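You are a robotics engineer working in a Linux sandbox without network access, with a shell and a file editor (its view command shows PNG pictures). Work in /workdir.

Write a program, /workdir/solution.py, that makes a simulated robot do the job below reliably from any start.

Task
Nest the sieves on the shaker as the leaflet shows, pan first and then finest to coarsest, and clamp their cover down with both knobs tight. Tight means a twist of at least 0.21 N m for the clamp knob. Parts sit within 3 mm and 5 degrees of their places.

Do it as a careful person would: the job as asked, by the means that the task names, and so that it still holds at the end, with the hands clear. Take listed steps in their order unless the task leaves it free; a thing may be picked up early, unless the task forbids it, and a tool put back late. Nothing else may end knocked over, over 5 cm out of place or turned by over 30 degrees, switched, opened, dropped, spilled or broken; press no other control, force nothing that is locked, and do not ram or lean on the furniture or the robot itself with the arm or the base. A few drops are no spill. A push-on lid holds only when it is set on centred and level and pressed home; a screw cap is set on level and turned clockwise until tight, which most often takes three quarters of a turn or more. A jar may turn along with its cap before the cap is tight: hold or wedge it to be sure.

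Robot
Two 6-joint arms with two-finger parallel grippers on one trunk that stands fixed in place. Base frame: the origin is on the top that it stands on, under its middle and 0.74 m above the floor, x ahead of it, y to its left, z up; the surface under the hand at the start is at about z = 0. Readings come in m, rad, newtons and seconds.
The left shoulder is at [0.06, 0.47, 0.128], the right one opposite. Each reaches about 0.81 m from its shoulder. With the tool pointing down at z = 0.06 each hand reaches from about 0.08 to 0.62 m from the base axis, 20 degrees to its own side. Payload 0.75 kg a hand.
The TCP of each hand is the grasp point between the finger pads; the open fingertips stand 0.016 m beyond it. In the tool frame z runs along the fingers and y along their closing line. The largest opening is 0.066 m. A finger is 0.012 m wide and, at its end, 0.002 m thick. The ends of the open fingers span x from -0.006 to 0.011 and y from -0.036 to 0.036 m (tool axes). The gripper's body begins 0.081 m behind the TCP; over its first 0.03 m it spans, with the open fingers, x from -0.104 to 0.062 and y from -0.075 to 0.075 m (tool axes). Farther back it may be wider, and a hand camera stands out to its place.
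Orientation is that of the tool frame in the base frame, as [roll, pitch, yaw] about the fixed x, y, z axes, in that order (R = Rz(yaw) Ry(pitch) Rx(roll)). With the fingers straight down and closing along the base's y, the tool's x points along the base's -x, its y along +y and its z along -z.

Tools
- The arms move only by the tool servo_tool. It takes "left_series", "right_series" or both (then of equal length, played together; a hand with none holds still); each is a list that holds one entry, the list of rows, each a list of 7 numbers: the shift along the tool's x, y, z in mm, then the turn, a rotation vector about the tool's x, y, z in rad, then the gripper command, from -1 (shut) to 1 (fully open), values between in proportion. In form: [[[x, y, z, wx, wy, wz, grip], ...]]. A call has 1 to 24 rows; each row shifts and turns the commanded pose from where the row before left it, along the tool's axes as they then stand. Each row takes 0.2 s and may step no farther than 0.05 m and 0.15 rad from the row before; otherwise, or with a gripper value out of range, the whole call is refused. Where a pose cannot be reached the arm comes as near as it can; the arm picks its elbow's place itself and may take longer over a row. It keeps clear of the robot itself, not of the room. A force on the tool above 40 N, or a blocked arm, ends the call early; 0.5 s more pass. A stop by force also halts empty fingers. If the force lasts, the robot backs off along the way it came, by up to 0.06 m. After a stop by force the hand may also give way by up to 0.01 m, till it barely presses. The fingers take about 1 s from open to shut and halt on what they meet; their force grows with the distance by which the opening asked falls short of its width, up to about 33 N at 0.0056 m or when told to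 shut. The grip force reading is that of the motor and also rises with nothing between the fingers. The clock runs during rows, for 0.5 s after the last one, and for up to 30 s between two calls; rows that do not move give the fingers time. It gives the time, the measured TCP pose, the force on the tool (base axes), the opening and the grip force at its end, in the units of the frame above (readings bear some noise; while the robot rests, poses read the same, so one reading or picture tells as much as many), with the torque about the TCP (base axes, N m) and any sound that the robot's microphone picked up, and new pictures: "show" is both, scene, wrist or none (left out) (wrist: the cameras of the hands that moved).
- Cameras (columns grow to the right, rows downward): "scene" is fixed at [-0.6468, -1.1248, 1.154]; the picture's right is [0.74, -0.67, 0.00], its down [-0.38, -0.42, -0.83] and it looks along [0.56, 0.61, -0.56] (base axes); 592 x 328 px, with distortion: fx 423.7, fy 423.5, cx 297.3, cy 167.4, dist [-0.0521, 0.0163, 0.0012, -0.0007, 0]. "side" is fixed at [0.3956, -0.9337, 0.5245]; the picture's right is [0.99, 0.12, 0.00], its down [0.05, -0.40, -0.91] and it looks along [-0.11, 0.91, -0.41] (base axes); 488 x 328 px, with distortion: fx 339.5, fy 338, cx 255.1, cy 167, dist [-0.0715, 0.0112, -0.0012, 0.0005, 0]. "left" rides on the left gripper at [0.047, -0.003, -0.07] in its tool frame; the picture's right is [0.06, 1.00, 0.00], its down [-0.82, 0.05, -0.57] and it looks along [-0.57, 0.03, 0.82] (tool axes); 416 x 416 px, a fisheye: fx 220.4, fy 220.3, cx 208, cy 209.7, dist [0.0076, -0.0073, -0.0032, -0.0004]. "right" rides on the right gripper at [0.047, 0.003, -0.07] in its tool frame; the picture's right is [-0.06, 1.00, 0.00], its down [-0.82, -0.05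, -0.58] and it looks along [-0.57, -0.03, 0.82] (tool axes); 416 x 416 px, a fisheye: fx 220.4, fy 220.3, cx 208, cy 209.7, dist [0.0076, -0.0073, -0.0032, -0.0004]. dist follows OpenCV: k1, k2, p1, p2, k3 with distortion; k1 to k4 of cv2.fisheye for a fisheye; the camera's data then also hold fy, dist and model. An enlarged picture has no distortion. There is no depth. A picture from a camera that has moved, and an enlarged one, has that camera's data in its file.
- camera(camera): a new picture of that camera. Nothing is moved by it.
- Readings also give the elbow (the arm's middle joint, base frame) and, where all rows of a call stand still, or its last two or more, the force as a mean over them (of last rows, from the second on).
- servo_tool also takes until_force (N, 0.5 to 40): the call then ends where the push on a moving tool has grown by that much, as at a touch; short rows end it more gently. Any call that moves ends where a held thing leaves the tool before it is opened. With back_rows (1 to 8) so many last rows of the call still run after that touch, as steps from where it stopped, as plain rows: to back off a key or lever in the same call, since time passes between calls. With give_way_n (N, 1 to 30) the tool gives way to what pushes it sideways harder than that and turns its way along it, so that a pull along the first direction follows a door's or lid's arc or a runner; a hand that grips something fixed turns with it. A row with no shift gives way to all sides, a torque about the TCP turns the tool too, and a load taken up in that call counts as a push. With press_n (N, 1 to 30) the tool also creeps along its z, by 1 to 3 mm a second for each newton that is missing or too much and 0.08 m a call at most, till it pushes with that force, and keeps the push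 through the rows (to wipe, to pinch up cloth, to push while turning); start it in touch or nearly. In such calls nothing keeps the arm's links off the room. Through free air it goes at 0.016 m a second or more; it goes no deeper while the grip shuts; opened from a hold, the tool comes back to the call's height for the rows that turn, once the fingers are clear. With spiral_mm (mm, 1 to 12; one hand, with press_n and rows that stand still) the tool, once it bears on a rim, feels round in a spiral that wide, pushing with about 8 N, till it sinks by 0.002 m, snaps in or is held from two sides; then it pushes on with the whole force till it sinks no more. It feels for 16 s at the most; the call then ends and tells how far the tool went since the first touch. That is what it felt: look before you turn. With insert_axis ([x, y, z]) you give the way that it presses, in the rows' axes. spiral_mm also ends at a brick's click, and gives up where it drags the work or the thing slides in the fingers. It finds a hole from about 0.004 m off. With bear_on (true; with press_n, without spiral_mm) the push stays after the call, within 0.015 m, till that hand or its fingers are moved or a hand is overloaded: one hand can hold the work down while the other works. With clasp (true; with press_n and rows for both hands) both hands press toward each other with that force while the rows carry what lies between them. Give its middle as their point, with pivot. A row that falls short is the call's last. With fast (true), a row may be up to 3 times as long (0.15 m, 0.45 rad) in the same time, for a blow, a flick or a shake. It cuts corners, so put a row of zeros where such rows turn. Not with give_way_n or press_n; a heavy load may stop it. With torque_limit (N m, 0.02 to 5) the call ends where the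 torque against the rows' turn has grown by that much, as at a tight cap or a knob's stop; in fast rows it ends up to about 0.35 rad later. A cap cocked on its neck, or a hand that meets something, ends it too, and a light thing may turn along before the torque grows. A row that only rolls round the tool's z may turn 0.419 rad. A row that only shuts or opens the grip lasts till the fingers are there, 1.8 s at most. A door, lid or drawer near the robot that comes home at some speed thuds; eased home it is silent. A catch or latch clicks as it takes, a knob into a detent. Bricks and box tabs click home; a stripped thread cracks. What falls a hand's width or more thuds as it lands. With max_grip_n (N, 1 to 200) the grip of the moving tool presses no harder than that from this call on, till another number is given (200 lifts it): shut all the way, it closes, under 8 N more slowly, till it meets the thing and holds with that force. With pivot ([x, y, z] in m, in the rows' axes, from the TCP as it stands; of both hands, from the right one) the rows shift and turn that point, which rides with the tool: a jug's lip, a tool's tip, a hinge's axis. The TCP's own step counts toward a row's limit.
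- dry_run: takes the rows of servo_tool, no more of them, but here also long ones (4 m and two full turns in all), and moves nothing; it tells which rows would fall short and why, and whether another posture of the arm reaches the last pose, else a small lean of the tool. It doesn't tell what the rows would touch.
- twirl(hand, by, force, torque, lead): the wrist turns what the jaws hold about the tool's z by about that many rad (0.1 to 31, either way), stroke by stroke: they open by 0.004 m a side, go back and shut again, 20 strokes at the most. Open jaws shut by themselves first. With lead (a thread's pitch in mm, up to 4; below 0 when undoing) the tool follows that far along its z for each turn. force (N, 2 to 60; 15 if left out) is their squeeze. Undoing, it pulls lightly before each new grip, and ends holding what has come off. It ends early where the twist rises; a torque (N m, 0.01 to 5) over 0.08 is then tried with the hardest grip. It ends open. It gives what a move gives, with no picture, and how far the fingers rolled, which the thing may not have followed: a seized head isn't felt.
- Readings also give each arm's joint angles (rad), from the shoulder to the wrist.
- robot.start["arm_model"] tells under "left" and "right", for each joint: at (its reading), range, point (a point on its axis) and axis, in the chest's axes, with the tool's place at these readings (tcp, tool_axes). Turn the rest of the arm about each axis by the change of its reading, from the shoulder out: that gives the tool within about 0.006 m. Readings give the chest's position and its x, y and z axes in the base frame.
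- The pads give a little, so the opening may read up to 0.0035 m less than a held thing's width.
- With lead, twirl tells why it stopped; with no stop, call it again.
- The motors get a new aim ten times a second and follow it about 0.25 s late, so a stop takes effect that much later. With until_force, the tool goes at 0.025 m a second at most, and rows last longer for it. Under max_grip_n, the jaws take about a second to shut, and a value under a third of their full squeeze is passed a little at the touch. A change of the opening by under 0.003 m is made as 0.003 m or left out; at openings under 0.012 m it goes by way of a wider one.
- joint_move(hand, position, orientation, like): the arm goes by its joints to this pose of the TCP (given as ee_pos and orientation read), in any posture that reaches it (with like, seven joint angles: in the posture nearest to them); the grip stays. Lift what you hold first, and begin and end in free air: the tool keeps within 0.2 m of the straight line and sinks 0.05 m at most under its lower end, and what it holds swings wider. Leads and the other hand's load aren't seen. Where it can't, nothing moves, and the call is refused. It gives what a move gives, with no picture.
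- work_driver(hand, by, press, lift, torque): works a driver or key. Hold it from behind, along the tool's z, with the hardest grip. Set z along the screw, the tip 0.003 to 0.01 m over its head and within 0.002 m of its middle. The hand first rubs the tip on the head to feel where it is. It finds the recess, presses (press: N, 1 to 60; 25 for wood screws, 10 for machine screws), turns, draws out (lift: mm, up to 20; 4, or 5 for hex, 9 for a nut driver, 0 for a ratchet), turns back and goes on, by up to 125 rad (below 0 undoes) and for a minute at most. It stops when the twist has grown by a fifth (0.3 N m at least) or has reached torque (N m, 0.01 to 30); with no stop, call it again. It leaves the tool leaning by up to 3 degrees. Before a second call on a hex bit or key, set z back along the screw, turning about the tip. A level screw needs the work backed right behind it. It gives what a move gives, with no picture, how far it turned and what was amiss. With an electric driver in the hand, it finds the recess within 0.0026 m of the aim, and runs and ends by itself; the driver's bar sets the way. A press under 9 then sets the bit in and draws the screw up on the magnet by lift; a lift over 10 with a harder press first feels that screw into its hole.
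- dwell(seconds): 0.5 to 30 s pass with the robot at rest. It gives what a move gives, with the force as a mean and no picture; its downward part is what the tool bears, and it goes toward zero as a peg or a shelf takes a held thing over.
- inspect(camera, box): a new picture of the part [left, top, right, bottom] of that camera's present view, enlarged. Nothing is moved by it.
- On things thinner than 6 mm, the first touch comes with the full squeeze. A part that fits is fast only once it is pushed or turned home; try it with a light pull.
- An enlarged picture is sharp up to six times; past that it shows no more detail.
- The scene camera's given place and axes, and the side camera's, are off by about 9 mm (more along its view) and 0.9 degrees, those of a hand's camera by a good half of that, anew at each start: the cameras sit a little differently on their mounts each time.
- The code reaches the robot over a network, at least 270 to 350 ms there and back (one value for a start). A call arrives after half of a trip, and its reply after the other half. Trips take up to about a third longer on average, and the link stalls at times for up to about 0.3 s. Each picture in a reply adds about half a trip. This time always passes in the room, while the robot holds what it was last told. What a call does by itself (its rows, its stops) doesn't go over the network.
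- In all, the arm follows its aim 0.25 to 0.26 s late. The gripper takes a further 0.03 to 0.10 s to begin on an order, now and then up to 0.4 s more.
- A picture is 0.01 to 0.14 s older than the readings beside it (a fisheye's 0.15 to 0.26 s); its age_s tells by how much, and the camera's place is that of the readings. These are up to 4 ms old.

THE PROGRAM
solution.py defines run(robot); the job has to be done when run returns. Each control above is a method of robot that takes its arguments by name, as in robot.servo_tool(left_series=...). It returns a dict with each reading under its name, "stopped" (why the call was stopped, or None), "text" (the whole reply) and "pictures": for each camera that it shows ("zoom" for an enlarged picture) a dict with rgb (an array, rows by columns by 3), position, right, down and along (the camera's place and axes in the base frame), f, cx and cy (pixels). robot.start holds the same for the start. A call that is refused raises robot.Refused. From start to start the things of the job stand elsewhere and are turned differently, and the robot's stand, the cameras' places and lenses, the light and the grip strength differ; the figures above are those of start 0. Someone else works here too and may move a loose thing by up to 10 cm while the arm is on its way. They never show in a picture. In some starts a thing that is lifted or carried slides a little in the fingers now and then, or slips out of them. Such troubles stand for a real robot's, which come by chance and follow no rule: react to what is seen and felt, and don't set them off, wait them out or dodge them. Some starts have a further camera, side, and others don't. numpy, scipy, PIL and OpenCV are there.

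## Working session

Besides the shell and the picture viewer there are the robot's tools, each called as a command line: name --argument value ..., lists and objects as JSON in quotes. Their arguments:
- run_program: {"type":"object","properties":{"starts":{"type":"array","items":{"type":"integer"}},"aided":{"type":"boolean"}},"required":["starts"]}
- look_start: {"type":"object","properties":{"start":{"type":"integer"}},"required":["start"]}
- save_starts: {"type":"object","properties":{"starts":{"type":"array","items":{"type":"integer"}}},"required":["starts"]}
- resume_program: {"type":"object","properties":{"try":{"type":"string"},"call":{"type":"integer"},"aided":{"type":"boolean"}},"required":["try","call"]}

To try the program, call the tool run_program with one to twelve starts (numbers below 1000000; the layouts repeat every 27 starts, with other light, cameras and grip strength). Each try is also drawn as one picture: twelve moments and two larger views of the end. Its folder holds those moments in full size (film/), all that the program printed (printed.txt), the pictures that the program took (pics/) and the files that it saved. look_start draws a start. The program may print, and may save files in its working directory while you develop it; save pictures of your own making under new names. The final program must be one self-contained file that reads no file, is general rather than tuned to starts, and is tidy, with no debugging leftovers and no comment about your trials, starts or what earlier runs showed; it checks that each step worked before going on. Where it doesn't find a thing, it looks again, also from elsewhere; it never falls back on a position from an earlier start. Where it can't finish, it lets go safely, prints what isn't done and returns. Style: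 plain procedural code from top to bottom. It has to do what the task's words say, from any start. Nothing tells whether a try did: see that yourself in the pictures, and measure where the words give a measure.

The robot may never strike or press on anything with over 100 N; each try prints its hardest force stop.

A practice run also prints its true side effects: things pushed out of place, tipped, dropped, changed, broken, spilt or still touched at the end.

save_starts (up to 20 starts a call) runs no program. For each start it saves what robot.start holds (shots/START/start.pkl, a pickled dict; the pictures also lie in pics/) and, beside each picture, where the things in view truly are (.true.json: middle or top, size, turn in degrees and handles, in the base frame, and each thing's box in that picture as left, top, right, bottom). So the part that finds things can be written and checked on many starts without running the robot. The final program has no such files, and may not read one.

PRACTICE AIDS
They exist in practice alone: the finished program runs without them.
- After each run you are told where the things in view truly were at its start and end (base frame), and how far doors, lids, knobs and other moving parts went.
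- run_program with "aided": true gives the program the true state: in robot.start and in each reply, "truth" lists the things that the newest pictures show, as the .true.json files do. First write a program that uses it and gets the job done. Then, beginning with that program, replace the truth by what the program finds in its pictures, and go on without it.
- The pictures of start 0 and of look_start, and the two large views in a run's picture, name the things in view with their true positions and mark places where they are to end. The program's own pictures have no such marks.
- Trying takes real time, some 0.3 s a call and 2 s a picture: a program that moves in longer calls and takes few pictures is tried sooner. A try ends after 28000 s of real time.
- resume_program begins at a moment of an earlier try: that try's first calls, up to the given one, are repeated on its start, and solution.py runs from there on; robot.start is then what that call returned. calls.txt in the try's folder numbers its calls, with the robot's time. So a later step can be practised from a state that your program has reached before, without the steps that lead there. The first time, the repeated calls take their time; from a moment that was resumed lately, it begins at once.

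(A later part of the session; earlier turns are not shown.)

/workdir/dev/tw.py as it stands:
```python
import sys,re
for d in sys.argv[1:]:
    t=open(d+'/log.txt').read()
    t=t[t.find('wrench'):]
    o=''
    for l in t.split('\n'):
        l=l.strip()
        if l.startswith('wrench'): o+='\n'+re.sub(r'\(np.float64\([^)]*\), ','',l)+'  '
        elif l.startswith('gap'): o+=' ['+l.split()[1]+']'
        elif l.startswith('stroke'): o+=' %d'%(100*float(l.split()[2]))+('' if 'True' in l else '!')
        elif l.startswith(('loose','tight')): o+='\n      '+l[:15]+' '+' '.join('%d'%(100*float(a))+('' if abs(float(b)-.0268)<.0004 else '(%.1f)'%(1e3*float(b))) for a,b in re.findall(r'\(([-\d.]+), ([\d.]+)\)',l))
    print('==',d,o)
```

```bash
cd /workdir && cat dev/ks.py dev/t84.py; grep -n "knob\|HEAD" src/d_fit.py src/c_find.py src/e_room.py | head -50; grep -n " k [0-9]\|SAVED\|wrench\|gap" runs/054_start76/log.txt | tail -50
```

```text
# contact sheet of kept pictures: dir cols size ids...  (r prefix = raw)
import sys,glob,cv2,pickle
sys.path.insert(0,'/workdir/dev');from sheet import sheet
d=sys.argv[1];ims=[]
for a in sys.argv[4:]:
    if a[0]=='r': ims.append(pickle.load(open(f'{d}/k{int(a[1:]):03d}.pkl','rb'))[0]['rgb'])
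    else: ims.append(cv2.imread(glob.glob(f'{d}/k{int(a):03d}_*.*g')[0])[...,::-1])
sheet(ims,'/workdir/v/a.png',int(sys.argv[2]),int(sys.argv[3]),sys.argv[4:])
exec(open('/workdir/dev/env.py').read())
d,a,b=sys.argv[1],int(sys.argv[2]),int(sys.argv[3])
C=calls(d)
for i in range(a,min(b,len(C))):
    n,k,r=C[i]
    if isinstance(r,str): print(i,n,r);continue
    h=next((h for h in HANDS if h+'_series' in k),k.get('hand'))
    if not h: print(i,n);continue
    rows=np.array(k.get(h+'_series',[[[0]*7]])[0])
    print(i,n,h,len(rows),rows.sum(0)[:6].round(2),'grip',rows[-1,6].round(2),'pos',r[h+'_ee_pos'],'F',r[h+'_force'],'T',r[h+'_wrist_torque'],'w',r[h+'_gripper_width'],'q',r[h+'_joint angles'],(r['stopped'] or '')[:40],[x for x in r if 'reach' in x])
src/d_fit.py:15:    "knob": [(14.2, 8.0, DARK, (-1, 0), 0, 1), (14.3, 19.4, DARK, (-1, 0), -1, 0)],
src/d_fit.py:16:    "near knob": [(14.6, 7.7, DARK, (-1, 0), 0.2, 1), (12.9, 21.0, DARK, (-1, 0), -1, -0.2),
src/d_fit.py:36:    """The outline of a knob's black head and bright hub from any side, in rows like those of outline."""
src/d_fit.py:48:    # The head's rims show only where nothing of the knob lies behind them either.
src/d_fit.py:81:    for radius, z, *rest in CIRCLES["near knob" if kind == "knob" and np.linalg.norm(camera) < 0.125 else kind]:
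src/d_fit.py:242:HEAD = np.array([0, 0, 0.0145])
src/d_fit.py:243:# The ways in which a knob comes to rest: how far it is tipped, and how high the middle of its head then is.
src/d_fit.py:257:    """The pose of the knob near a spot in these enlarged views, whichever way up it lies; in doubt, upright."""
src/d_fit.py:263:            guess = dict(name="tumbled", p=middle + aside - R @ HEAD, R=R)
src/d_fit.py:280:            free &= np.hypot(local[..., 0], local[..., 1]) > (0.025 if kind_of(thing["name"]) == "knob" else 0.06)
src/c_find.py:81:    if kind == "knob":
src/c_find.py:86:    knob = np.clip(mean_over(blend(layers, darkness), band(0, 0.01)) / 0.4, 0, 1)
src/c_find.py:87:    return circle_match(layers, 0.0495) * (knob if kind == "cover" else 1 - knob)
src/c_find.py:90:CHART_HEIGHT = {"bar": 0.008, "cover": 0.008, "knob": 0.014, "pan": 0.029, "shaker": 0.071}
src/e_room.py:15:BLOCKS = {"sieve": [(0, 0, 0, 0, 51, 30)], "pan": [(0, 0, 0, 0, 51, 30)], "knob": [(0, 0, 0, 0, 15, 21)],
src/e_room.py:26:    if kind_of(name) == "knob":
184:wrench knob 1 (np.float64(0.1466611588827268), 'right') [40. 95.  5.] call 384
185:      k 66 call 390  
186:   gap 7.50 [ -0.5 -79.9 229.4] 0.8
196:      k 67 call 412  
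197:   gap 4.76 [ -0.5 -79.9 226.7] 0.78
207:      k 68 call 434  
208:   gap 1.69 [ -0.3 -79.9 223.6] 0.75
211:      k 69 call 442  
212:   gap 1.32 [ -0.4 -79.8 223.2] 0.71
214:      k 70 call 448  
215:   gap 0.75 [ -0.5 -79.4 222.7] 0.73
216:SAVED 12 call 449 clock 920.7
217:wrench knob 2 (np.float64(0.20958772313511725), 'left') [  35.   25. -110.] call 449
218:      k 71 call 455  
219:   gap 7.50 [  0.2  80.2 230.5] 0.82
226:      k 72 call 471  
227:   gap 4.85 [  0.4  80.1 227.8] 0.82
234:      k 73 call 487  
235:   gap 1.79 [  0.4  80.1 224.8] 0.81
239:      k 74 call 497  
240:   gap 0.36 [  0.8  80.3 223.3] 0.81
244:      k 75 call 575  
245:   gap -0.66 [  0.5  80.1 222.3] 0.68
246:SAVED 13 call 576 clock 1225.6
247:wrench knob 1 (np.float64(0.1466611588827268), 'right') [40. 95.  5.] call 576
248:      k 76 call 582  
249:   gap 0.75 [ -0.2 -79.4 222.7] 0.7
251:      k 77 call 588  
252:   gap 0.30 [ -0.5 -79.4 222.2] 0.72
269:wrench knob 1 (np.float64(0.1466611588827268), 'right') [40. 95.  5.] call 686
270:      k 78 call 691  
271:   gap -0.26 [ -0.8 -79.6 221.6] 0.7
288:wrench knob 1 (np.float64(0.1466611588827268), 'right') [40. 95.  5.] call 767
289:      k 79 call 772  
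290:   gap -0.25 [ -0.5 -79.6 221.7] 0.71
307:wrench knob 1 (np.float64(0.1466611588827268), 'right') [40. 95.  5.] call 839
308:      k 80 call 844  
309:   gap -0.25 [ -0.5 -79.6 221.7] 0.72
326:wrench knob 1 (np.float64(0.1466611588827268), 'right') [40. 95.  5.] call 900
327:      k 81 call 905  
328:   gap -0.17 [ -0.4 -79.5 221.7] 0.7
345:wrench knob 1 (np.float64(0.1466611588827268), 'right') [40. 95.  5.] call 966
346:      k 82 call 971  
347:   gap -0.05 [ -0.4 -79.5 221.9] 0.7
364:wrench knob 1 (np.float64(0.1466611588827268), 'right') [40. 95.  5.] call 1030
365:      k 83 call 1035  
366:   gap -0.04 [ -0.2 -79.6 221.9] 0.7
383:wrench knob 1 (np.float64(0.1466611588827268), 'right') [40. 95.  5.] call 1086
384:      k 84 call 1091  
385:   gap -0.16 [ -0.4 -79.7 221.7] 0.72
```

```bash
cd /workdir && python dev/ks.py runs/054_start76 3 400 r76 r77 r78 r79 r80 r84 && python dev/t84.py runs/054_start76 620 660 | cut -c1-260
```

```text
620 servo_tool right 2 [-0.17  0.34 -0.05  0.08 -0.01  0.1 ] grip -1.0 pos [0.4367, -0.0366, 0.2485] F [12.5, 11.4, 5.2] T [-0.03, 0.16, 0.38] w 0.0267 q [0.817, 0.305, 0.0, 1.25, 0.145, 0.899, -0.197]  []
621 servo_tool right 2 [-0.25  0.35 -0.15  0.08 -0.01  0.1 ] grip -1.0 pos [0.4371, -0.0368, 0.2487] F [11.5, 10.6, 2.5] T [0.01, 0.23, 0.41] w 0.0267 q [0.852, 0.3, 0.0, 1.257, 0.009, 0.883, 0.017]  []
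622 servo_tool right 2 [0.54 0.62 7.69 0.09 0.01 0.1 ] grip -1.0 pos [0.4374, -0.0372, 0.249] F [-4.1, -7.9, -6.9] T [0.31, 0.08, 0.38] w 0.0267 q [0.89, 0.304, 0.0, 1.253, -0.136, 0.894, 0.241]  []
623 servo_tool right 2 [-0.15  0.76 -0.34  0.08 -0.01  0.1 ] grip -1.0 pos [0.438, -0.0377, 0.2493] F [-4.2, -9.2, -4.5] T [0.28, 0.04, 0.37] w 0.0267 q [0.925, 0.316, 0.0, 1.232, -0.265, 0.929, 0.447]  []
624 servo_tool right 2 [-0.05  0.74 -0.43  0.08 -0.01  0.1 ] grip -1.0 pos [0.4383, -0.0381, 0.2496] F [-4.5, -10.8, -5.0] T [0.29, 0.03, 0.4] w 0.0267 q [0.96, 0.342, 0.0, 1.192, -0.379, 0.995, 0.637]  []
625 servo_tool right 2 [ 0.06  0.68 -0.5   0.08 -0.01  0.1 ] grip -1.0 pos [0.4387, -0.0385, 0.2498] F [-5.7, -13.4, -5.7] T [0.22, 0.03, 0.43] w 0.0267 q [0.99, 0.382, 0.0, 1.127, -0.464, 1.089, 0.796]  []
626 servo_tool right 2 [ 0.16  0.58 -0.55  0.08 -0.01  0.1 ] grip -1.0 pos [0.4388, -0.039, 0.2501] F [-4.9, -13.7, -4.8] T [0.19, 0.08, 0.46] w 0.0267 q [1.016, 0.426, 0.0, 1.063, -0.541, 1.18, 0.941]  []
627 servo_tool right 2 [-0.01  0.26 -0.41  0.08 -0.01  0.1 ] grip -1.0 pos [0.4391, -0.0395, 0.2503] F [-7.9, -18.5, -6.4] T [0.17, 0.08, 0.5] w 0.0267 q [1.037, 0.489, 0.0, 0.958, -0.588, 1.302, 1.051]  []
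628 servo_tool right 14 [ -1.33 -10.09   4.12  -1.01   0.06  -1.21] grip 0.33 pos [0.4358, -0.0377, 0.2484] F [-13.1, -9.5, -6.2] T [-0.05, -0.05, -0.13] w 0.0438 q [0.67, 0.496, 0.0, 0.944, 0.574, 1.318, -0.979]  []
629 servo_tool right 3 [-3.93  6.22 -5.44  0.09 -0.01  0.1 ] grip -1.0 pos [0.4341, -0.0359, 0.2489] F [12.7, 9.5, 5.2] T [0.01, 0.19, 0.53] w 0.027 q [0.695, 0.44, 0.0, 1.035, 0.527, 1.215, -0.883]  []
630 servo_tool right 2 [ 0.13  0.33  0.24  0.08 -0.01  0.1 ] grip -1.0 pos [0.4351, -0.0341, 0.2491] F [13.9, 12.9, 4.6] T [-0.01, 0.09, 0.2] w 0.027 q [0.721, 0.393, 0.0, 1.112, 0.464, 1.103, -0.742]  []
631 servo_tool right 2 [ 0.03  0.33  0.15  0.08 -0.01  0.1 ] grip -1.0 pos [0.4366, -0.0326, 0.249] F [17.9, 17.1, 3.7] T [0.0, 0.06, 0.45] w 0.0264 q [0.75, 0.358, 0.0, 1.171, 0.384, 1.007, -0.593]  []
632 servo_tool right 2 [-0.08  0.33  0.05  0.08 -0.01  0.1 ] grip -1.0 pos [0.4387, -0.0318, 0.2496] F [21.3, 21.2, 3.4] T [-0.02, 0.11, 0.47] w 0.0252 q [0.782, 0.332, 0.0, 1.213, 0.281, 0.93, -0.412]  []
633 servo_tool right 6 [ 2.1  -6.48  6.46 -0.34  0.03 -0.4 ] grip 0.33 pos [0.4363, -0.037, 0.2478] F [-14.1, -10.2, -5.6] T [-0.04, -0.07, -0.11] w 0.0444 q [0.672, 0.503, 0.0, 0.934, 0.569, 1.325, -0.97]  []
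634 servo_tool right 3 [-3.93  6.22 -5.44  0.09 -0.01  0.1 ] grip -1.0 pos [0.4343, -0.0346, 0.2492] F [13.0, 10.4, 6.1] T [-0.01, 0.06, 0.47] w 0.0267 q [0.696, 0.44, 0.0, 1.035, 0.529, 1.208, -0.878]  []
635 servo_tool right 2 [ 0.13  0.33  0.24  0.08 -0.01  0.1 ] grip -1.0 pos [0.4353, -0.0328, 0.2491] F [15.9, 15.8, 5.1] T [-0.05, 0.06, 0.41] w 0.0261 q [0.723, 0.393, 0.0, 1.114, 0.464, 1.096, -0.745]  []
636 servo_tool right 2 [ 0.03  0.33  0.15  0.08 -0.01  0.1 ] grip -1.0 pos [0.4372, -0.0311, 0.2497] F [20.3, 19.9, 2.9] T [0.0, 0.08, 0.43] w 0.0252 q [0.752, 0.358, 0.0, 1.173, 0.382, 0.997, -0.588]  []
637 servo_tool right 5 [ 2.55 -6.45  6.07 -0.26  0.02 -0.3 ] grip 0.33 pos [0.4361, -0.0372, 0.2475] F [-12.7, -10.3, -6.0] T [-0.07, -0.04, -0.15] w 0.0444 q [0.67, 0.499, 0.0, 0.941, 0.576, 1.321, -0.981]  []
638 servo_tool right 3 [-4.12  5.98 -5.26  0.09 -0.01  0.1 ] grip -1.0 pos [0.4341, -0.0351, 0.248] F [15.8, 12.0, 5.1] T [0.03, 0.13, 0.49] w 0.027 q [0.696, 0.44, 0.0, 1.04, 0.525, 1.206, -0.878]  []
639 servo_tool right 2 [ 0.13  0.33  0.24  0.08 -0.01  0.1 ] grip -1.0 pos [0.4352, -0.033, 0.2478] F [17.3, 15.2, 3.8] T [0.04, 0.12, 0.36] w 0.0264 q [0.723, 0.393, 0.0, 1.115, 0.464, 1.096, -0.744]  []
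640 servo_tool right 2 [ 0.03  0.33  0.15  0.08 -0.01  0.1 ] grip -1.0 pos [0.437, -0.0314, 0.2479] F [20.8, 19.4, 3.8] T [-0.01, 0.07, 0.49] w 0.0258 q [0.75, 0.36, 0.0, 1.173, 0.386, 1.002, -0.595]  []
641 servo_tool right 5 [ 2.66 -6.14  6.08 -0.26  0.02 -0.3 ] grip 0.33 pos [0.4356, -0.0378, 0.2475] F [-13.1, -10.4, -6.7] T [-0.06, -0.02, -0.09] w 0.0438 q [0.67, 0.496, 0.0, 0.948, 0.578, 1.318, -0.984]  []
642 servo_tool right 3 [-4.12  5.98 -5.26  0.09 -0.01  0.1 ] grip -1.0 pos [0.4342, -0.0354, 0.2479] F [13.6, 11.0, 4.4] T [-0.05, 0.1, 0.58] w 0.027 q [0.695, 0.445, 0.0, 1.028, 0.524, 1.22, -0.88]  []
643 servo_tool right 2 [ 0.13  0.33  0.24  0.08 -0.01  0.1 ] grip -1.0 pos [0.4353, -0.0336, 0.2483] F [16.6, 14.1, 4.0] T [0.01, 0.13, 0.34] w 0.0267 q [0.723, 0.396, 0.0, 1.11, 0.463, 1.105, -0.74]  []
644 servo_tool right 2 [ 0.03  0.33  0.15  0.08 -0.01  0.1 ] grip -1.0 pos [0.4371, -0.0319, 0.2486] F [17.2, 17.0, 2.9] T [0.01, 0.01, 0.45] w 0.0261 q [0.752, 0.36, 0.0, 1.169, 0.377, 1.005, -0.586]  []
645 servo_tool right 2 [-0.08  0.33  0.05  0.08 -0.01  0.1 ] grip -1.0 pos [0.4385, -0.0322, 0.2487] F [22.1, 21.2, 3.7] T [-0.02, 0.12, 0.42] w 0.0255 q [0.784, 0.333, 0.0, 1.211, 0.274, 0.934, -0.403]  []
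646 servo_tool right 6 [ 2.1  -6.47  6.46 -0.34  0.03 -0.4 ] grip 0.33 pos [0.4359, -0.0373, 0.2475] F [-13.5, -9.0, -5.2] T [-0.07, -0.03, -0.12] w 0.0444 q [0.67, 0.501, 0.0, 0.937, 0.578, 1.325, -0.979]  []
647 servo_tool right 3 [-4.12  5.98 -5.26  0.09 -0.01  0.1 ] grip -1.0 pos [0.4341, -0.0351, 0.2477] F [14.0, 9.2, 4.9] T [0.0, 0.09, 0.54] w 0.027 q [0.695, 0.445, 0.0, 1.028, 0.525, 1.218, -0.88]  []
648 servo_tool right 2 [ 0.13  0.33  0.24  0.08 -0.01  0.1 ] grip -1.0 pos [0.4353, -0.0331, 0.2482] F [15.6, 14.7, 2.7] T [-0.02, 0.02, 0.44] w 0.0264 q [0.723, 0.391, 0.0, 1.121, 0.466, 1.091, -0.745]  []
649 servo_tool right 2 [ 0.03  0.33  0.15  0.08 -0.01  0.1 ] grip -1.0 pos [0.4369, -0.0318, 0.2484] F [20.8, 20.0, 4.1] T [-0.01, 0.07, 0.51] w 0.0261 q [0.75, 0.358, 0.0, 1.175, 0.384, 1.0, -0.592]  []
650 servo_tool right 2 [-0.08  0.33  0.05  0.08 -0.01  0.1 ] grip -1.0 pos [0.4387, -0.0315, 0.2484] F [20.9, 20.9, 3.9] T [-0.01, 0.06, 0.41] w 0.0252 q [0.784, 0.333, 0.0, 1.213, 0.274, 0.929, -0.405]  []
651 servo_tool right 6 [ 2.1  -6.47  6.46 -0.34  0.03 -0.4 ] grip 0.33 pos [0.4358, -0.0365, 0.2489] F [-13.4, -9.9, -5.9] T [0.06, -0.01, -0.14] w 0.0444 q [0.672, 0.499, 0.0, 0.935, 0.574, 1.321, -0.976]  []
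652 servo_tool right 3 [-3.93  6.22 -5.44  0.09 -0.01  0.1 ] grip -1.0 pos [0.434, -0.0347, 0.2484] F [15.0, 11.2, 5.3] T [-0.07, 0.13, 0.46] w 0.0267 q [0.698, 0.44, 0.0, 1.037, 0.524, 1.206, -0.876]  []
653 servo_tool right 2 [ 0.13  0.33  0.24  0.08 -0.01  0.1 ] grip -1.0 pos [0.4353, -0.0329, 0.2488] F [17.7, 16.6, 4.0] T [-0.01, 0.12, 0.39] w 0.0261 q [0.723, 0.393, 0.0, 1.115, 0.468, 1.096, -0.744]  []
654 servo_tool right 2 [ 0.03  0.33  0.15  0.08 -0.01  0.1 ] grip -1.0 pos [0.4371, -0.0314, 0.2491] F [20.7, 19.5, 3.9] T [-0.04, 0.04, 0.41] w 0.0255 q [0.75, 0.358, 0.0, 1.175, 0.389, 0.997, -0.593]  []
655 servo_tool right 5 [ 2.38 -6.01  6.26 -0.26  0.02 -0.3 ] grip 0.33 pos [0.4354, -0.036, 0.2475] F [-12.4, -9.7, -6.9] T [-0.04, -0.06, -0.17] w 0.0435 q [0.674, 0.501, 0.0, 0.937, 0.572, 1.321, -0.977]  []
656 servo_tool right 3 [-3.93  6.22 -5.44  0.09 -0.01  0.1 ] grip -1.0 pos [0.434, -0.0345, 0.2478] F [15.5, 12.2, 4.3] T [0.04, 0.14, 0.47] w 0.0267 q [0.698, 0.438, 0.0, 1.044, 0.525, 1.201, -0.878]  []
657 servo_tool right 2 [ 0.13  0.33  0.24  0.08 -0.01  0.1 ] grip -1.0 pos [0.4351, -0.0328, 0.248] F [16.3, 15.0, 3.8] T [0.05, 0.18, 0.4] w 0.0261 q [0.723, 0.393, 0.0, 1.117, 0.464, 1.093, -0.744]  []
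658 servo_tool right 2 [ 0.03  0.33  0.15  0.08 -0.01  0.1 ] grip -1.0 pos [0.4371, -0.0313, 0.2481] F [21.4, 20.5, 3.1] T [0.0, 0.1, 0.56] w 0.0258 q [0.754, 0.358, 0.0, 1.175, 0.38, 0.995, -0.592]  []
659 servo_tool right 5 [ 2.65 -6.13  6.08 -0.26  0.02 -0.3 ] grip 0.33 pos [0.4348, -0.0369, 0.2484] F [-12.8, -10.3, -4.5] T [-0.07, -0.06, -0.1] w 0.0435 q [0.674, 0.494, 0.0, 0.946, 0.572, 1.316, -0.974]  []
```

View /workdir/v/a.png

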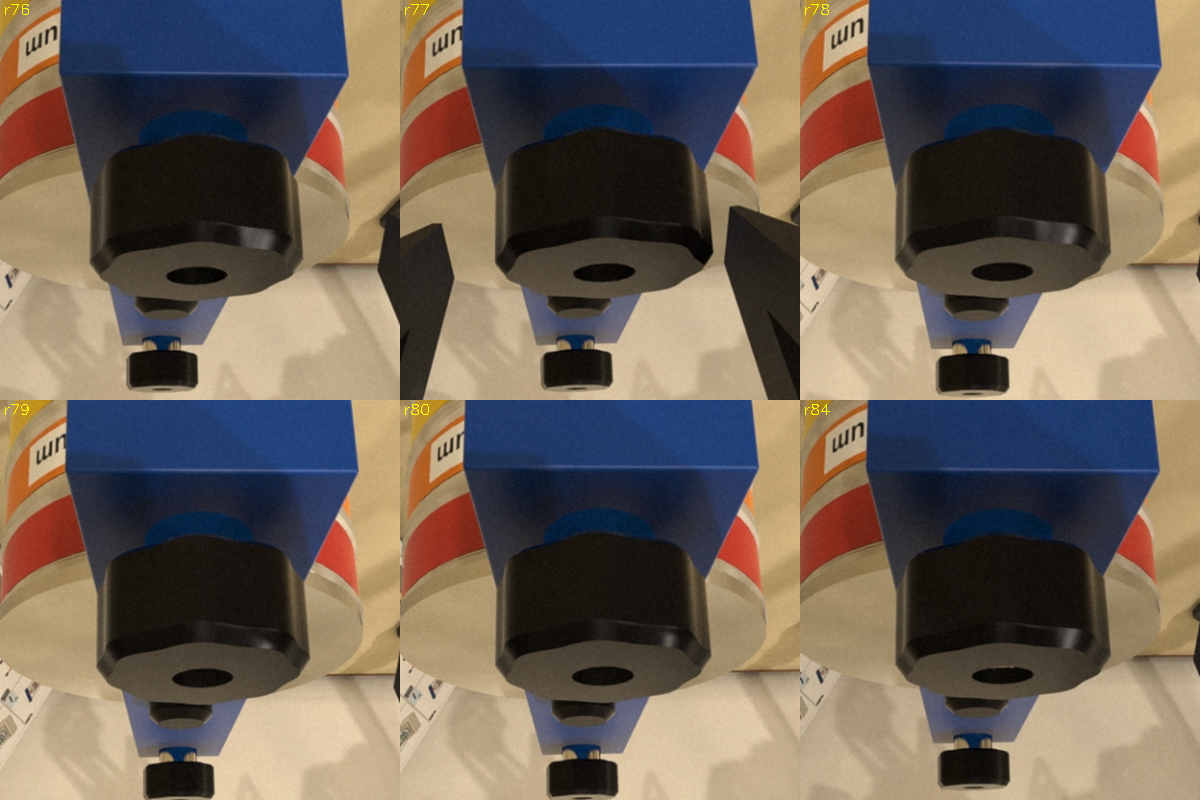

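```bash
cd /workdir && grep -n "stopped\|TROUBLE" runs/054_start77/log.txt; python dev/t84.py runs/054_start77 660 676 | cut -c1-230; echo; python dev/t84.py runs/054_start76 850 875 | cut -c1-230
```

```text
283:call 671 stopped: stopped in row 2 (left hand): the force on the tool passed its limit at 40 N (the readings are from after the stop); the commanded pose is now the measured one
284:TROUBLE the left arm fell short: stopped in row 2 (left hand): the force on the tool passed its limit at 40 N (the readings are from after the stop); the commanded pose is now the measured one call 671
660 servo_tool left 2 [-0.3   0.59 -0.31  0.07  0.    0.11] grip 0.33 pos [0.435, 0.1325, 0.2459] F [-9.9, 5.8, -5.0] T [-0.02, -0.08, 0.12] w 0.044 q [0.614, 0.143, 0.0, 1.456, 0.356, 1.023, -0.576]  []
661 servo_tool left 2 [-0.24  0.52 -0.3   0.07  0.    0.11] grip 0.33 pos [0.4361, 0.1326, 0.2463] F [-9.4, 5.9, -4.5] T [0.03, -0.03, 0.07] w 0.044 q [0.585, 0.171, 0.0, 1.415, 0.429, 1.089, -0.742]  []
662 servo_tool left 2 [-0.19  0.44 -0.28  0.07  0.    0.11] grip 0.33 pos [0.4363, 0.1325, 0.2468] F [-10.3, 5.1, -6.1] T [0.03, -0.06, 0.14] w 0.044 q [0.557, 0.208, 0.0, 1.365, 0.496, 1.171, -0.888]  []
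663 servo_tool left 2 [ 0.05  0.17 -0.38  0.07  0.    0.11] grip 0.33 pos [0.4372, 0.1326, 0.2467] F [-10.7, 4.1, -4.6] T [0.06, -0.01, 0.14] w 0.044 q [0.536, 0.251, 0.0, 1.302, 0.539, 1.26, -1.025]  []
664 servo_tool left 2 [ 0.06  0.05 -0.33  0.07  0.    0.11] grip 0.33 pos [0.4376, 0.1321, 0.2465] F [-12.0, 5.5, -5.3] T [0.07, -0.09, 0.11] w 0.044 q [0.52, 0.3, 0.0, 1.232, 0.571, 1.349, -1.14]  []
665 servo_tool left 2 [ 0.06 -0.06 -0.28  0.07  0.    0.11] grip 0.33 pos [0.4382, 0.1317, 0.2472] F [-11.9, 5.3, -6.6] T [0.1, -0.06, 0.17] w 0.044 q [0.506, 0.36, 0.0, 1.14, 0.602, 1.456, -1.248]  []
666 servo_tool left 2 [ 0.05 -0.17 -0.22  0.07  0.    0.11] grip 0.33 pos [0.4381, 0.1319, 0.2468] F [-14.0, 6.7, -5.4] T [0.07, -0.07, 0.14] w 0.044 q [0.499, 0.417, 0.0, 1.052, 0.62, 1.557, -1.346]  []
667 servo_tool left 20 [ -0.5  -12.78   6.67  -1.34  -0.04  -1.93] grip 0.33 pos [0.4338, 0.1284, 0.2435] F [-7.0, 11.9, -5.7] T [-0.03, 0.09, -0.14] w 0.044 q [0.958, 0.412, 0.0, 1.059, -0.579, 1.548, 1.408]  []
668 servo_tool left 3 [-4.63  5.43 -3.8   0.08  0.01  0.11] grip -1.0 pos [0.4375, 0.1223, 0.243] F [17.8, -23.4, 4.1] T [0.19, 0.04, 0.78] w 0.027 q [0.953, 0.361, 0.0, 1.147, -0.571, 1.417, 1.335]  []
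669 servo_tool left 2 [0.43 0.6  0.12 0.07 0.   0.11] grip -1.0 pos [0.4391, 0.1224, 0.2432] F [21.6, -25.4, 3.5] T [0.16, 0.03, 0.83] w 0.0273 q [0.939, 0.309, 0.0, 1.227, -0.55, 1.314, 1.236]  []
670 servo_tool left 2 [0.32 0.55 0.03 0.07 0.   0.11] grip -1.0 pos [0.4412, 0.1213, 0.2434] F [25.4, -29.6, 3.3] T [0.2, 0.01, 0.91] w 0.0266 q [0.92, 0.264, 0.0, 1.297, -0.515, 1.208, 1.11]  []
671 servo_tool left 2 [ 0.12  0.56 -0.01  0.07  0.    0.11] grip -1.0 pos [0.4417, 0.1209, 0.2434] F [-3.8, 7.3, -5.5] T [-0.15, -0.05, -0.38] w 0.0263 q [0.916, 0.255, 0.0, 1.311, -0.51, 1.185, 1.084] stopped in row 2 (left hand)
672 dwell
673 servo_tool left 2 [0. 0. 0. 0. 0. 0.] grip 0.4 pos [0.4414, 0.1219, 0.2431] F [-2.6, 3.7, -2.8] T [0.0, -0.06, -0.11] w 0.0463 q [0.916, 0.257, 0.0, 1.309, -0.51, 1.194, 1.091]  []
674 joint_move left 1 [0 0 0 0 0 0] grip 0 pos [0.4413, 0.122, 0.2431] F [-0.5, 0.3, -1.0] T [0.04, -0.09, -0.08] w 0.0463 q [0.916, 0.257, 0.0, 1.307, -0.51, 1.196, 1.091]  []
675 servo_tool left 5 [-22.09  -4.98 -29.28  -0.     0.01   0.01] grip 0.4 pos [0.4397, 0.1209, 0.2814] F [-8.2, 11.0, -6.9] T [-0.09, -0.13, 0.02] w 0.0463 q [0.916, 0.265, 0.0, 1.164, -0.48, 1.311, 1.019]  []

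850 servo_tool right 2 [-0.17  0.34 -0.05  0.08 -0.01  0.1 ] grip 0.33 pos [0.4336, -0.033, 0.2463] F [11.5, 11.8, 4.6] T [-0.11, 0.09, 0.11] w 0.0438 q [0.826, 0.309, 0.0, 1.25, 0.14, 0.897, -0.187]  []
851 servo_tool right 2 [-0.25  0.35 -0.14  0.08 -0.01  0.1 ] grip 0.33 pos [0.4324, -0.0328, 0.2474] F [10.2, 10.4, 3.9] T [-0.13, 0.11, 0.09] w 0.0438 q [0.867, 0.3, 0.0, 1.26, -0.007, 0.881, 0.04]  []
852 servo_tool right 2 [0.54 0.61 7.68 0.09 0.01 0.1 ] grip 0.33 pos [0.4316, -0.0335, 0.2485] F [-6.8, -11.5, -5.2] T [0.07, -0.07, 0.1] w 0.0438 q [0.906, 0.302, 0.0, 1.253, -0.147, 0.899, 0.26]  []
853 servo_tool right 2 [-0.15  0.76 -0.34  0.08 -0.01  0.1 ] grip 0.33 pos [0.432, -0.0338, 0.2491] F [-6.8, -11.1, -5.4] T [0.09, -0.05, 0.13] w 0.0438 q [0.941, 0.318, 0.0, 1.227, -0.272, 0.942, 0.463]  []
854 servo_tool right 2 [-0.05  0.74 -0.43  0.08 -0.01  0.1 ] grip 0.33 pos [0.4323, -0.0339, 0.2496] F [-7.1, -13.1, -5.6] T [0.04, -0.05, 0.1] w 0.0438 q [0.974, 0.344, 0.0, 1.189, -0.384, 1.005, 0.654]  []
855 servo_tool right 2 [ 0.05  0.68 -0.5   0.08 -0.01  0.1 ] grip 0.33 pos [0.4332, -0.0334, 0.249] F [-7.7, -13.1, -5.3] T [0.06, -0.03, 0.13] w 0.0438 q [1.005, 0.384, 0.0, 1.129, -0.471, 1.089, 0.815]  []
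856 servo_tool right 2 [ 0.16  0.58 -0.55  0.08 -0.01  0.1 ] grip 0.33 pos [0.4312, -0.0333, 0.2501] F [-6.9, -13.1, -5.7] T [0.05, 0.08, 0.15] w 0.0438 q [1.033, 0.426, 0.0, 1.061, -0.541, 1.185, 0.953]  []
857 servo_tool right 2 [ 0.12  0.26 -0.58  0.08 -0.    0.1 ] grip 0.33 pos [0.433, -0.0323, 0.2491] F [-6.8, -14.9, -6.1] T [0.0, 0.07, 0.16] w 0.0438 q [1.052, 0.496, 0.0, 0.948, -0.588, 1.306, 1.063]  []
858 servo_tool right 13 [-1.12 -9.75  4.06 -1.01  0.06 -1.21] grip 0.33 pos [0.4347, -0.0348, 0.2472] F [-13.2, -9.3, -5.4] T [-0.07, -0.02, -0.11] w 0.0438 q [0.679, 0.503, 0.0, 0.934, 0.565, 1.321, -0.967]  []
859 servo_tool right 3 [-3.92  6.22 -5.43  0.09 -0.01  0.1 ] grip -1.0 pos [0.4342, -0.0322, 0.2482] F [16.6, 14.6, 4.3] T [0.03, 0.08, 0.21] w 0.0258 q [0.7, 0.44, 0.0, 1.04, 0.527, 1.192, -0.867]  []
860 servo_tool right 3 [ 3.59 -5.84  5.75 -0.09  0.01 -0.1 ] grip 0.33 pos [0.435, -0.034, 0.2471] F [-13.0, -10.3, -5.4] T [-0.06, -0.02, -0.15] w 0.0438 q [0.677, 0.504, 0.0, 0.93, 0.569, 1.321, -0.969]  []
861 servo_tool right 3 [-3.92  6.22 -5.43  0.09 -0.01  0.1 ] grip -1.0 pos [0.4342, -0.0341, 0.2474] F [13.5, 10.5, 4.5] T [-0.06, 0.14, 0.47] w 0.0267 q [0.698, 0.44, 0.0, 1.038, 0.524, 1.203, -0.871]  []
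862 servo_tool right 2 [ 0.35  0.52  0.08  0.08 -0.01  0.1 ] grip -1.0 pos [0.4355, -0.0323, 0.2477] F [15.6, 14.9, 3.9] T [0.07, 0.16, 0.46] w 0.0258 q [0.726, 0.396, 0.0, 1.11, 0.454, 1.096, -0.731]  []
863 servo_tool right 4 [ 3.09 -5.99  5.72 -0.17  0.02 -0.2 ] grip 0.33 pos [0.4345, -0.0335, 0.248] F [-13.4, -10.6, -6.6] T [0.01, -0.01, -0.13] w 0.0438 q [0.679, 0.504, 0.0, 0.93, 0.571, 1.321, -0.969]  []
864 servo_tool right 3 [-3.92  6.22 -5.43  0.09 -0.01  0.1 ] grip -1.0 pos [0.4344, -0.0324, 0.2476] F [14.6, 13.2, 4.5] T [-0.04, 0.08, 0.19] w 0.0258 q [0.702, 0.445, 0.0, 1.03, 0.518, 1.204, -0.862]  []
865 servo_tool right 3 [ 3.72 -5.78  5.55 -0.09  0.01 -0.1 ] grip 0.33 pos [0.4334, -0.033, 0.2465] F [-13.4, -10.4, -5.7] T [-0.03, -0.04, -0.14] w 0.0438 q [0.681, 0.501, 0.0, 0.939, 0.571, 1.314, -0.972]  []
866 servo_tool right 3 [-3.92  6.22 -5.43  0.09 -0.01  0.1 ] grip -1.0 pos [0.4344, -0.0314, 0.2465] F [14.7, 12.3, 4.3] T [-0.05, 0.12, 0.26] w 0.0255 q [0.703, 0.445, 0.0, 1.033, 0.52, 1.197, -0.866]  []
867 servo_tool right 3 [ 3.77 -6.09  5.58 -0.09  0.01 -0.1 ] grip 0.33 pos [0.4347, -0.0341, 0.2469] F [-13.2, -9.5, -6.5] T [-0.03, -0.05, -0.12] w 0.0435 q [0.679, 0.501, 0.0, 0.937, 0.567, 1.316, -0.965]  []
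868 servo_tool right 3 [-3.92  6.22 -5.43  0.09 -0.01  0.1 ] grip -1.0 pos [0.4341, -0.0335, 0.2466] F [13.2, 10.5, 4.4] T [-0.03, 0.03, 0.24] w 0.0267 q [0.7, 0.442, 0.0, 1.04, 0.524, 1.199, -0.871]  []
869 servo_tool right 2 [ 0.35  0.52  0.08  0.08 -0.01  0.1 ] grip -1.0 pos [0.4356, -0.0317, 0.2468] F [17.1, 15.2, 3.7] T [0.01, 0.17, 0.49] w 0.0258 q [0.728, 0.398, 0.0, 1.11, 0.454, 1.094, -0.731]  []
870 servo_tool right 4 [ 3.11 -6.34  5.76 -0.18  0.01 -0.2 ] grip 0.33 pos [0.4338, -0.035, 0.2481] F [-12.8, -9.3, -5.0] T [-0.05, -0.04, -0.13] w 0.0438 q [0.679, 0.499, 0.0, 0.937, 0.565, 1.319, -0.965]  []
871 servo_tool right 3 [-3.92  6.22 -5.43  0.09 -0.01  0.1 ] grip -1.0 pos [0.4343, -0.0337, 0.2481] F [14.5, 11.8, 5.4] T [0.0, 0.15, 0.47] w 0.0267 q [0.698, 0.442, 0.0, 1.035, 0.525, 1.206, -0.871]  []
872 servo_tool right 2 [ 0.35  0.52  0.08  0.08 -0.01  0.1 ] grip -1.0 pos [0.4354, -0.0319, 0.2481] F [17.0, 14.2, 3.4] T [0.07, 0.16, 0.39] w 0.0258 q [0.726, 0.396, 0.0, 1.108, 0.456, 1.096, -0.735]  []
873 servo_tool right 4 [ 3.08 -5.98  5.72 -0.17  0.02 -0.2 ] grip 0.33 pos [0.4343, -0.0341, 0.2471] F [-13.3, -9.3, -6.1] T [-0.06, -0.03, -0.12] w 0.0438 q [0.679, 0.503, 0.0, 0.935, 0.572, 1.319, -0.969]  []
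874 servo_tool right 3 [-3.92  6.22 -5.43  0.09 -0.01  0.1 ] grip -1.0 pos [0.4343, -0.0337, 0.2473] F [13.4, 10.7, 5.0] T [-0.07, 0.16, 0.44] w 0.0267 q [0.7, 0.442, 0.0, 1.037, 0.522, 1.204, -0.874]  []
```

```bash
cd /workdir && python dev/tw.py runs/054_start73 runs/054_start74 runs/054_start75 runs/054_start79 runs/054_start81 runs/054_start83 runs/054_start84 runs/054_start85 runs/054_start93 | cut -c1-300
```

```text
== runs/054_start73 
wrench knob 1 'right') [40. 95.  5.] call 377   [7.50] 22 20 20 18 19 20 27 22 22 [4.88] 21 27 21 26 21 22 20 23 21 [1.98] 20 23 20 [1.11]
wrench knob 2 'left') [  35.   25. -110.] call 438   [7.50] 22 27 19 27 21 20 [4.36] 25 27 25 20 28 22 [1.74] 28 23 24 [0.32]
      loose idle 0.17 8 10 11 5 9 8 7 -2 -2 -2 3 5 7 6 9 3 9 10
      loose idle 0.17 14 11 13 11 10 14 13 5 5 6 11 13 16 20 17 23 21 21
      tight idle 0.17 28 28 28 36 31 31 30 30 22 28 34 38 76(27.8) [-0.91]
wrench knob 1 'right') [40. 95.  5.] call 563   [0.76] 36 [0.61] 38 [0.47] -38! [0.36]
      tight idle 0.14 53(28.9) 34(28.6) 14(27.8) 39 66(27.3) [0.05]
wrench knob 2 'left') [  35.   25. -110.] call 614   [-0.71]
      tight idle 0.17 70(28.1) [-0.97]
== runs/054_start74 
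wrench knob 1 'right') [40. 95.  5.] call 387   [7.50] 21 23 24 25 23 17 18 25 21 [5.03] 22 16 24 21 23 23 21 21 21 [1.93] 24 18 17 [1.07]
wrench knob 2 'left') [  35.   25. -110.] call 448   [7.50] 17 22 24 24 24 22 [4.86] 25 21 25 20 18 25 [1.82] 24 18 23 [0.38]
      loose idle 0.16 14 11 14 12 9 8 4 1 0 -1 0 4 4 7 7 5 11 8
      loose idle 0.16 11 13 11 12 7 11 15 9 4 3 9 12 14 16 15 17 17 21
      tight idle 0.16 28 33 27 28 30 32 28 27 22 25 32 33 36 74 [-0.69]
wrench knob 1 'right') [40. 95.  5.] call 574   [1.27] 34 35 48 [0.12]
      tight idle 0.13 28 67 [0.39]
wrench knob 2 'left') [  35.   25. -110.] call 612   [-0.61]
      tight idle 0.15 25 86 [-0.61]
== runs/054_start75 
wrench knob 1 'right') [40. 95.  5.] call 394   [7.50] 20 19 16 18 16 18 16 20 21 [4.79] 22 15 23 17 14 20 14 16 13 [1.60] 21 18 [1.26] 27 [0.94]
wrench knob 2 'left') [  35.   25. -110.] call 459   [7.50] 21 11 10 14 12 13 [4.58] 10 12 12 12 14 15 [1.58] 13 12 13 [0.10]
      loose idle 0.13 1 1 5 3 3 -1 1 0 1 -2 -2 -2 -1 1 1 -1 4 1
      loose idle 0.13 6 7 4 4 4 4 5 6 3 1 3 7 4 5 9 5 15 13
      tight idle 0.13 9 12 10 17 13 13 12 9 19 14 20 11 9 50 [-0.96]
wrench knob 1 'right') [40. 95.  5.] call 585   [0.78] 31 40 [0.07]
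      loose idle 0.16 25 26 20 21 20 16 20 21 28 28 27 34
      tight idle 0.16 37 36 82(27.3) [0.08]
wrench knob 2 'left') [  35.   25. -110.] call 635   [-0.87]
      tight idle 0.13 18 47 [-0.95]
== runs/054_start79 
wrench knob 1 'right') [40. 95.  5.] call 491   [7.50] 22 20 19 22 21 24 27 25 22 [4.49] 24 20 27 24 21 27 23 28 22 [1.74] 27 25 [0.99]
wrench knob 2 'left') [  35.   25. -110.] call 550   [7.50] 22 16 18 19 20 14 [4.86] 21 17 19 18 19 12 [2.00] 17 20 19 18 [0.09]
      loose idle 0.15 12 9 5 6 5 5 -1 -1 -1 -3 3 3 1 5 9 8 12 7
      loose idle 0.15 14 14 15 13 10 10 10 4 8 4 11 11 6 11 13 14 13 19
      tight idle 0.15 22 22 20 19 19 20 20 22 13 15 73(27.4) [-0.87]
wrench knob 1 'right') [40. 95.  5.] call 675   [1.16] 39 38 40 [0.06]
      tight idle 0.15 27 21 21 17 17 12 13 17 14 26 68 [-0.52]
wrench knob 2 'left') [  35.   25. -110.] call 722   [-0.87]
      tight idle 0.14 50(28.9) 36(28.9) 25(28.1) 33 87 [-0.97]
== runs/054_start81 
wrench knob 1 'right') [45. 95.  5.] call 511   [7.50] 22 24 20 26 21 22 17 20 18 [4.96] 17 24 22 17 20 20 15 15 19 [2.10] 22 23 20 [1.28] 22 [0.82]
wrench knob 2 'left') [  35.   25. -110.] call 578   [7.50] 24 21 23 20 18 19 [4.69] 23 27 26 24 21 28 [1.96] 26 22 19 23 [0.09]
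      loose idle 0.14 12 10 11 8 7 8 5 9 7 7 7 13 18 21 24 27 26 32
      tight idle 0.14 32 30 32 35 34 38 34 53 [-0.60]
wrench knob 1 'right') [45. 95.  5.] call 681   [0.77] 39 45 [0.53] -31! [0.28]
      tight idle 0.13 20(27.7) 57 [0.19]
wrench knob 2 'left') [  35.   25. -110.] call 725   [-0.66]
      tight idle 0.14 5(27.7) 55 [-0.47]
== runs/054_start83 
wrench knob 1 'right') [40. 95.  5.] call 436   [7.50] 16 20 13 23 20 14 9 19 19 [4.34] 17 19 15 15 14 12 13 14 9 [1.46] 16 [1.16]
wrench knob 2 'left') [  35.   25. -110.] call 493   [7.50] 10 12 16 19 12 12 [4.71] 13 14 17 15 17 16 [1.63] 14 13 13 [0.49]
      loose idle 0.14 5 6 6 4 4 0 0 3 -4 -5 -3 2 3 6 2 7 6 9
      loose idle 0.14 6 7 4 8 4 6 4 5 4 8 3 -1 4 10 11 5 12 8
      loose idle 0.14 12 7 10 10 8 12 10 3 6 4 9 12 11 32 32 37 36 37
      tight idle 0.14 41 44 46 43 48 46 60 [-0.94]
wrench knob 1 'right') [40. 95.  5.] call 631   [1.38] 38 34 31 [0.45]
      loose idle 0.15 24 28 24 28 28 27 24 28 31 28 34 36
      loose idle 0.15 38 37 37 38 40 41 39 39 42 37(27.4) 42(27.5) 6
      tight idle 0.15 1(27.7) 8 22 44 [-0.32]
wrench knob 2 'left') [  35.   25. -110.] call 697   [-1.02]
      tight idle 0.14 32(28.7) 22(28.2) 8 76 [-0.88]
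== runs/054_start84 
wrench knob 1 'left') [ 45. 355. 265.] call 496   [7.50] 27 27 23 20 27 22 25 28 26 [4.76] 24 25 27 24 31 28 33 26 25 [2.09] 28 25 28 [1.19]
wrench knob 2 'left') [  30.   30. -105.] call 556   [7.50] 18 25 30 23 23 26 [4.65] 28 26 23 23 26 23 [1.90] 25 25 24 [0.40]
      loose idle 0.16 12 13 12 13 13 11 10 4 -4 -1 1 6 11 2 10 13 16 17
      loose idle 0.16 9 10 12 12 9 6 6 1 0 0 4 8 14 12 16 20 21 22
      tight idle 0.16 27 25 28 28 27 26 25 25 24 26 30 28 32 41 46 71 [-0.62]
wrench knob 1 'left') [ 45. 355. 265.] call 683   [0.96] 37 51 [0.38]
      tight idle 0.17 32 37 28 28 21 20 25 30 37 37 80 [0.00]
wrench knob 2 'left') [  30.   30. -105.] call 727   [-0.95]
      tight idle 0.17 15(27.5) 20 26 65 [-0.63]
== runs/054_start85 
wrench knob 1 'left') [ 45. 355. 265.] call 439   [7.50] 17 14 20 16 24 21 19 16 18 [4.58] 19 14 14 23 17 15 20 19 16 [1.78] 12 16 [1.24]
wrench knob 2 'left') [  30.   30. -105.] call 497   [7.50] 20 18 15 21 19 18 [4.49] 19 17 19 21 21 17 [1.75] 21 22 18 [0.07]
      loose idle 0.14 7 9 6 7 5 7 4 5 0 0 -2 7 4 7 4 2 9 3
      loose idle 0.14 10 12 11 10 4 11 5 5 4 4 5 9 7 10 8 13 15 15
      loose idle 0.14 23 23 22 21 22 23 25 13 16 23 28 20 28 28 31 37 36 43
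      tight idle 0.14 76 [-1.39]
wrench knob 1 'left') [ 45. 355. 265.] call 628   [1.46] 30 33 40 -38! [0.01]
      tight idle 0.15 39(28.9) 44(28.9) 24(28.5) 0(27.7) 48 [-0.08]
wrench knob 2 'left') [  30.   30. -105.] call 672   [-0.86]
      tight idle 0.14 82(27.4) [-0.94]
== runs/054_start93 
wrench knob 1 'right') [ 35. 100.  10.] call 399   [7.50] 18 22 25 24 27 24 23 23 23 [4.74] 23 21 22 25 22 21 23 25 23 [2.03] 25 17 23 [1.06]
wrench knob 2 'left') [  30.   20. -115.] call 460   [7.50] 9 16 14 16 17 20 [4.86] 13 14 16 9 13 21 [1.90] 16 20 15 [0.81] 13 [0.41]
      loose idle 0.13 6 8 7 15 11 11 9 8 -1 1 10 11 7 14 17 19 21 23
      tight idle 0.13 28 26 31 28 30 31 30 30 33 26 35 36 37 72(27.6) [-0.64]
wrench knob 1 'right') [ 35. 100.  10.] call 573   [0.74] 37 [0.47] 42 [0.36]
      tight idle 0.15 25(27.6) 25(27.6) 25(27.6) 23(27.6) 24(27.6) 25(27.4) 24(27.4) 31(27.4) 34(27.4) 28(27.6) 62(27.6) [0.28]
wrench knob 2 'left') [  30.   20. -115.] call 622   [-0.59]
      tight idle 0.14 28 71(27.4) [-0.81]
```

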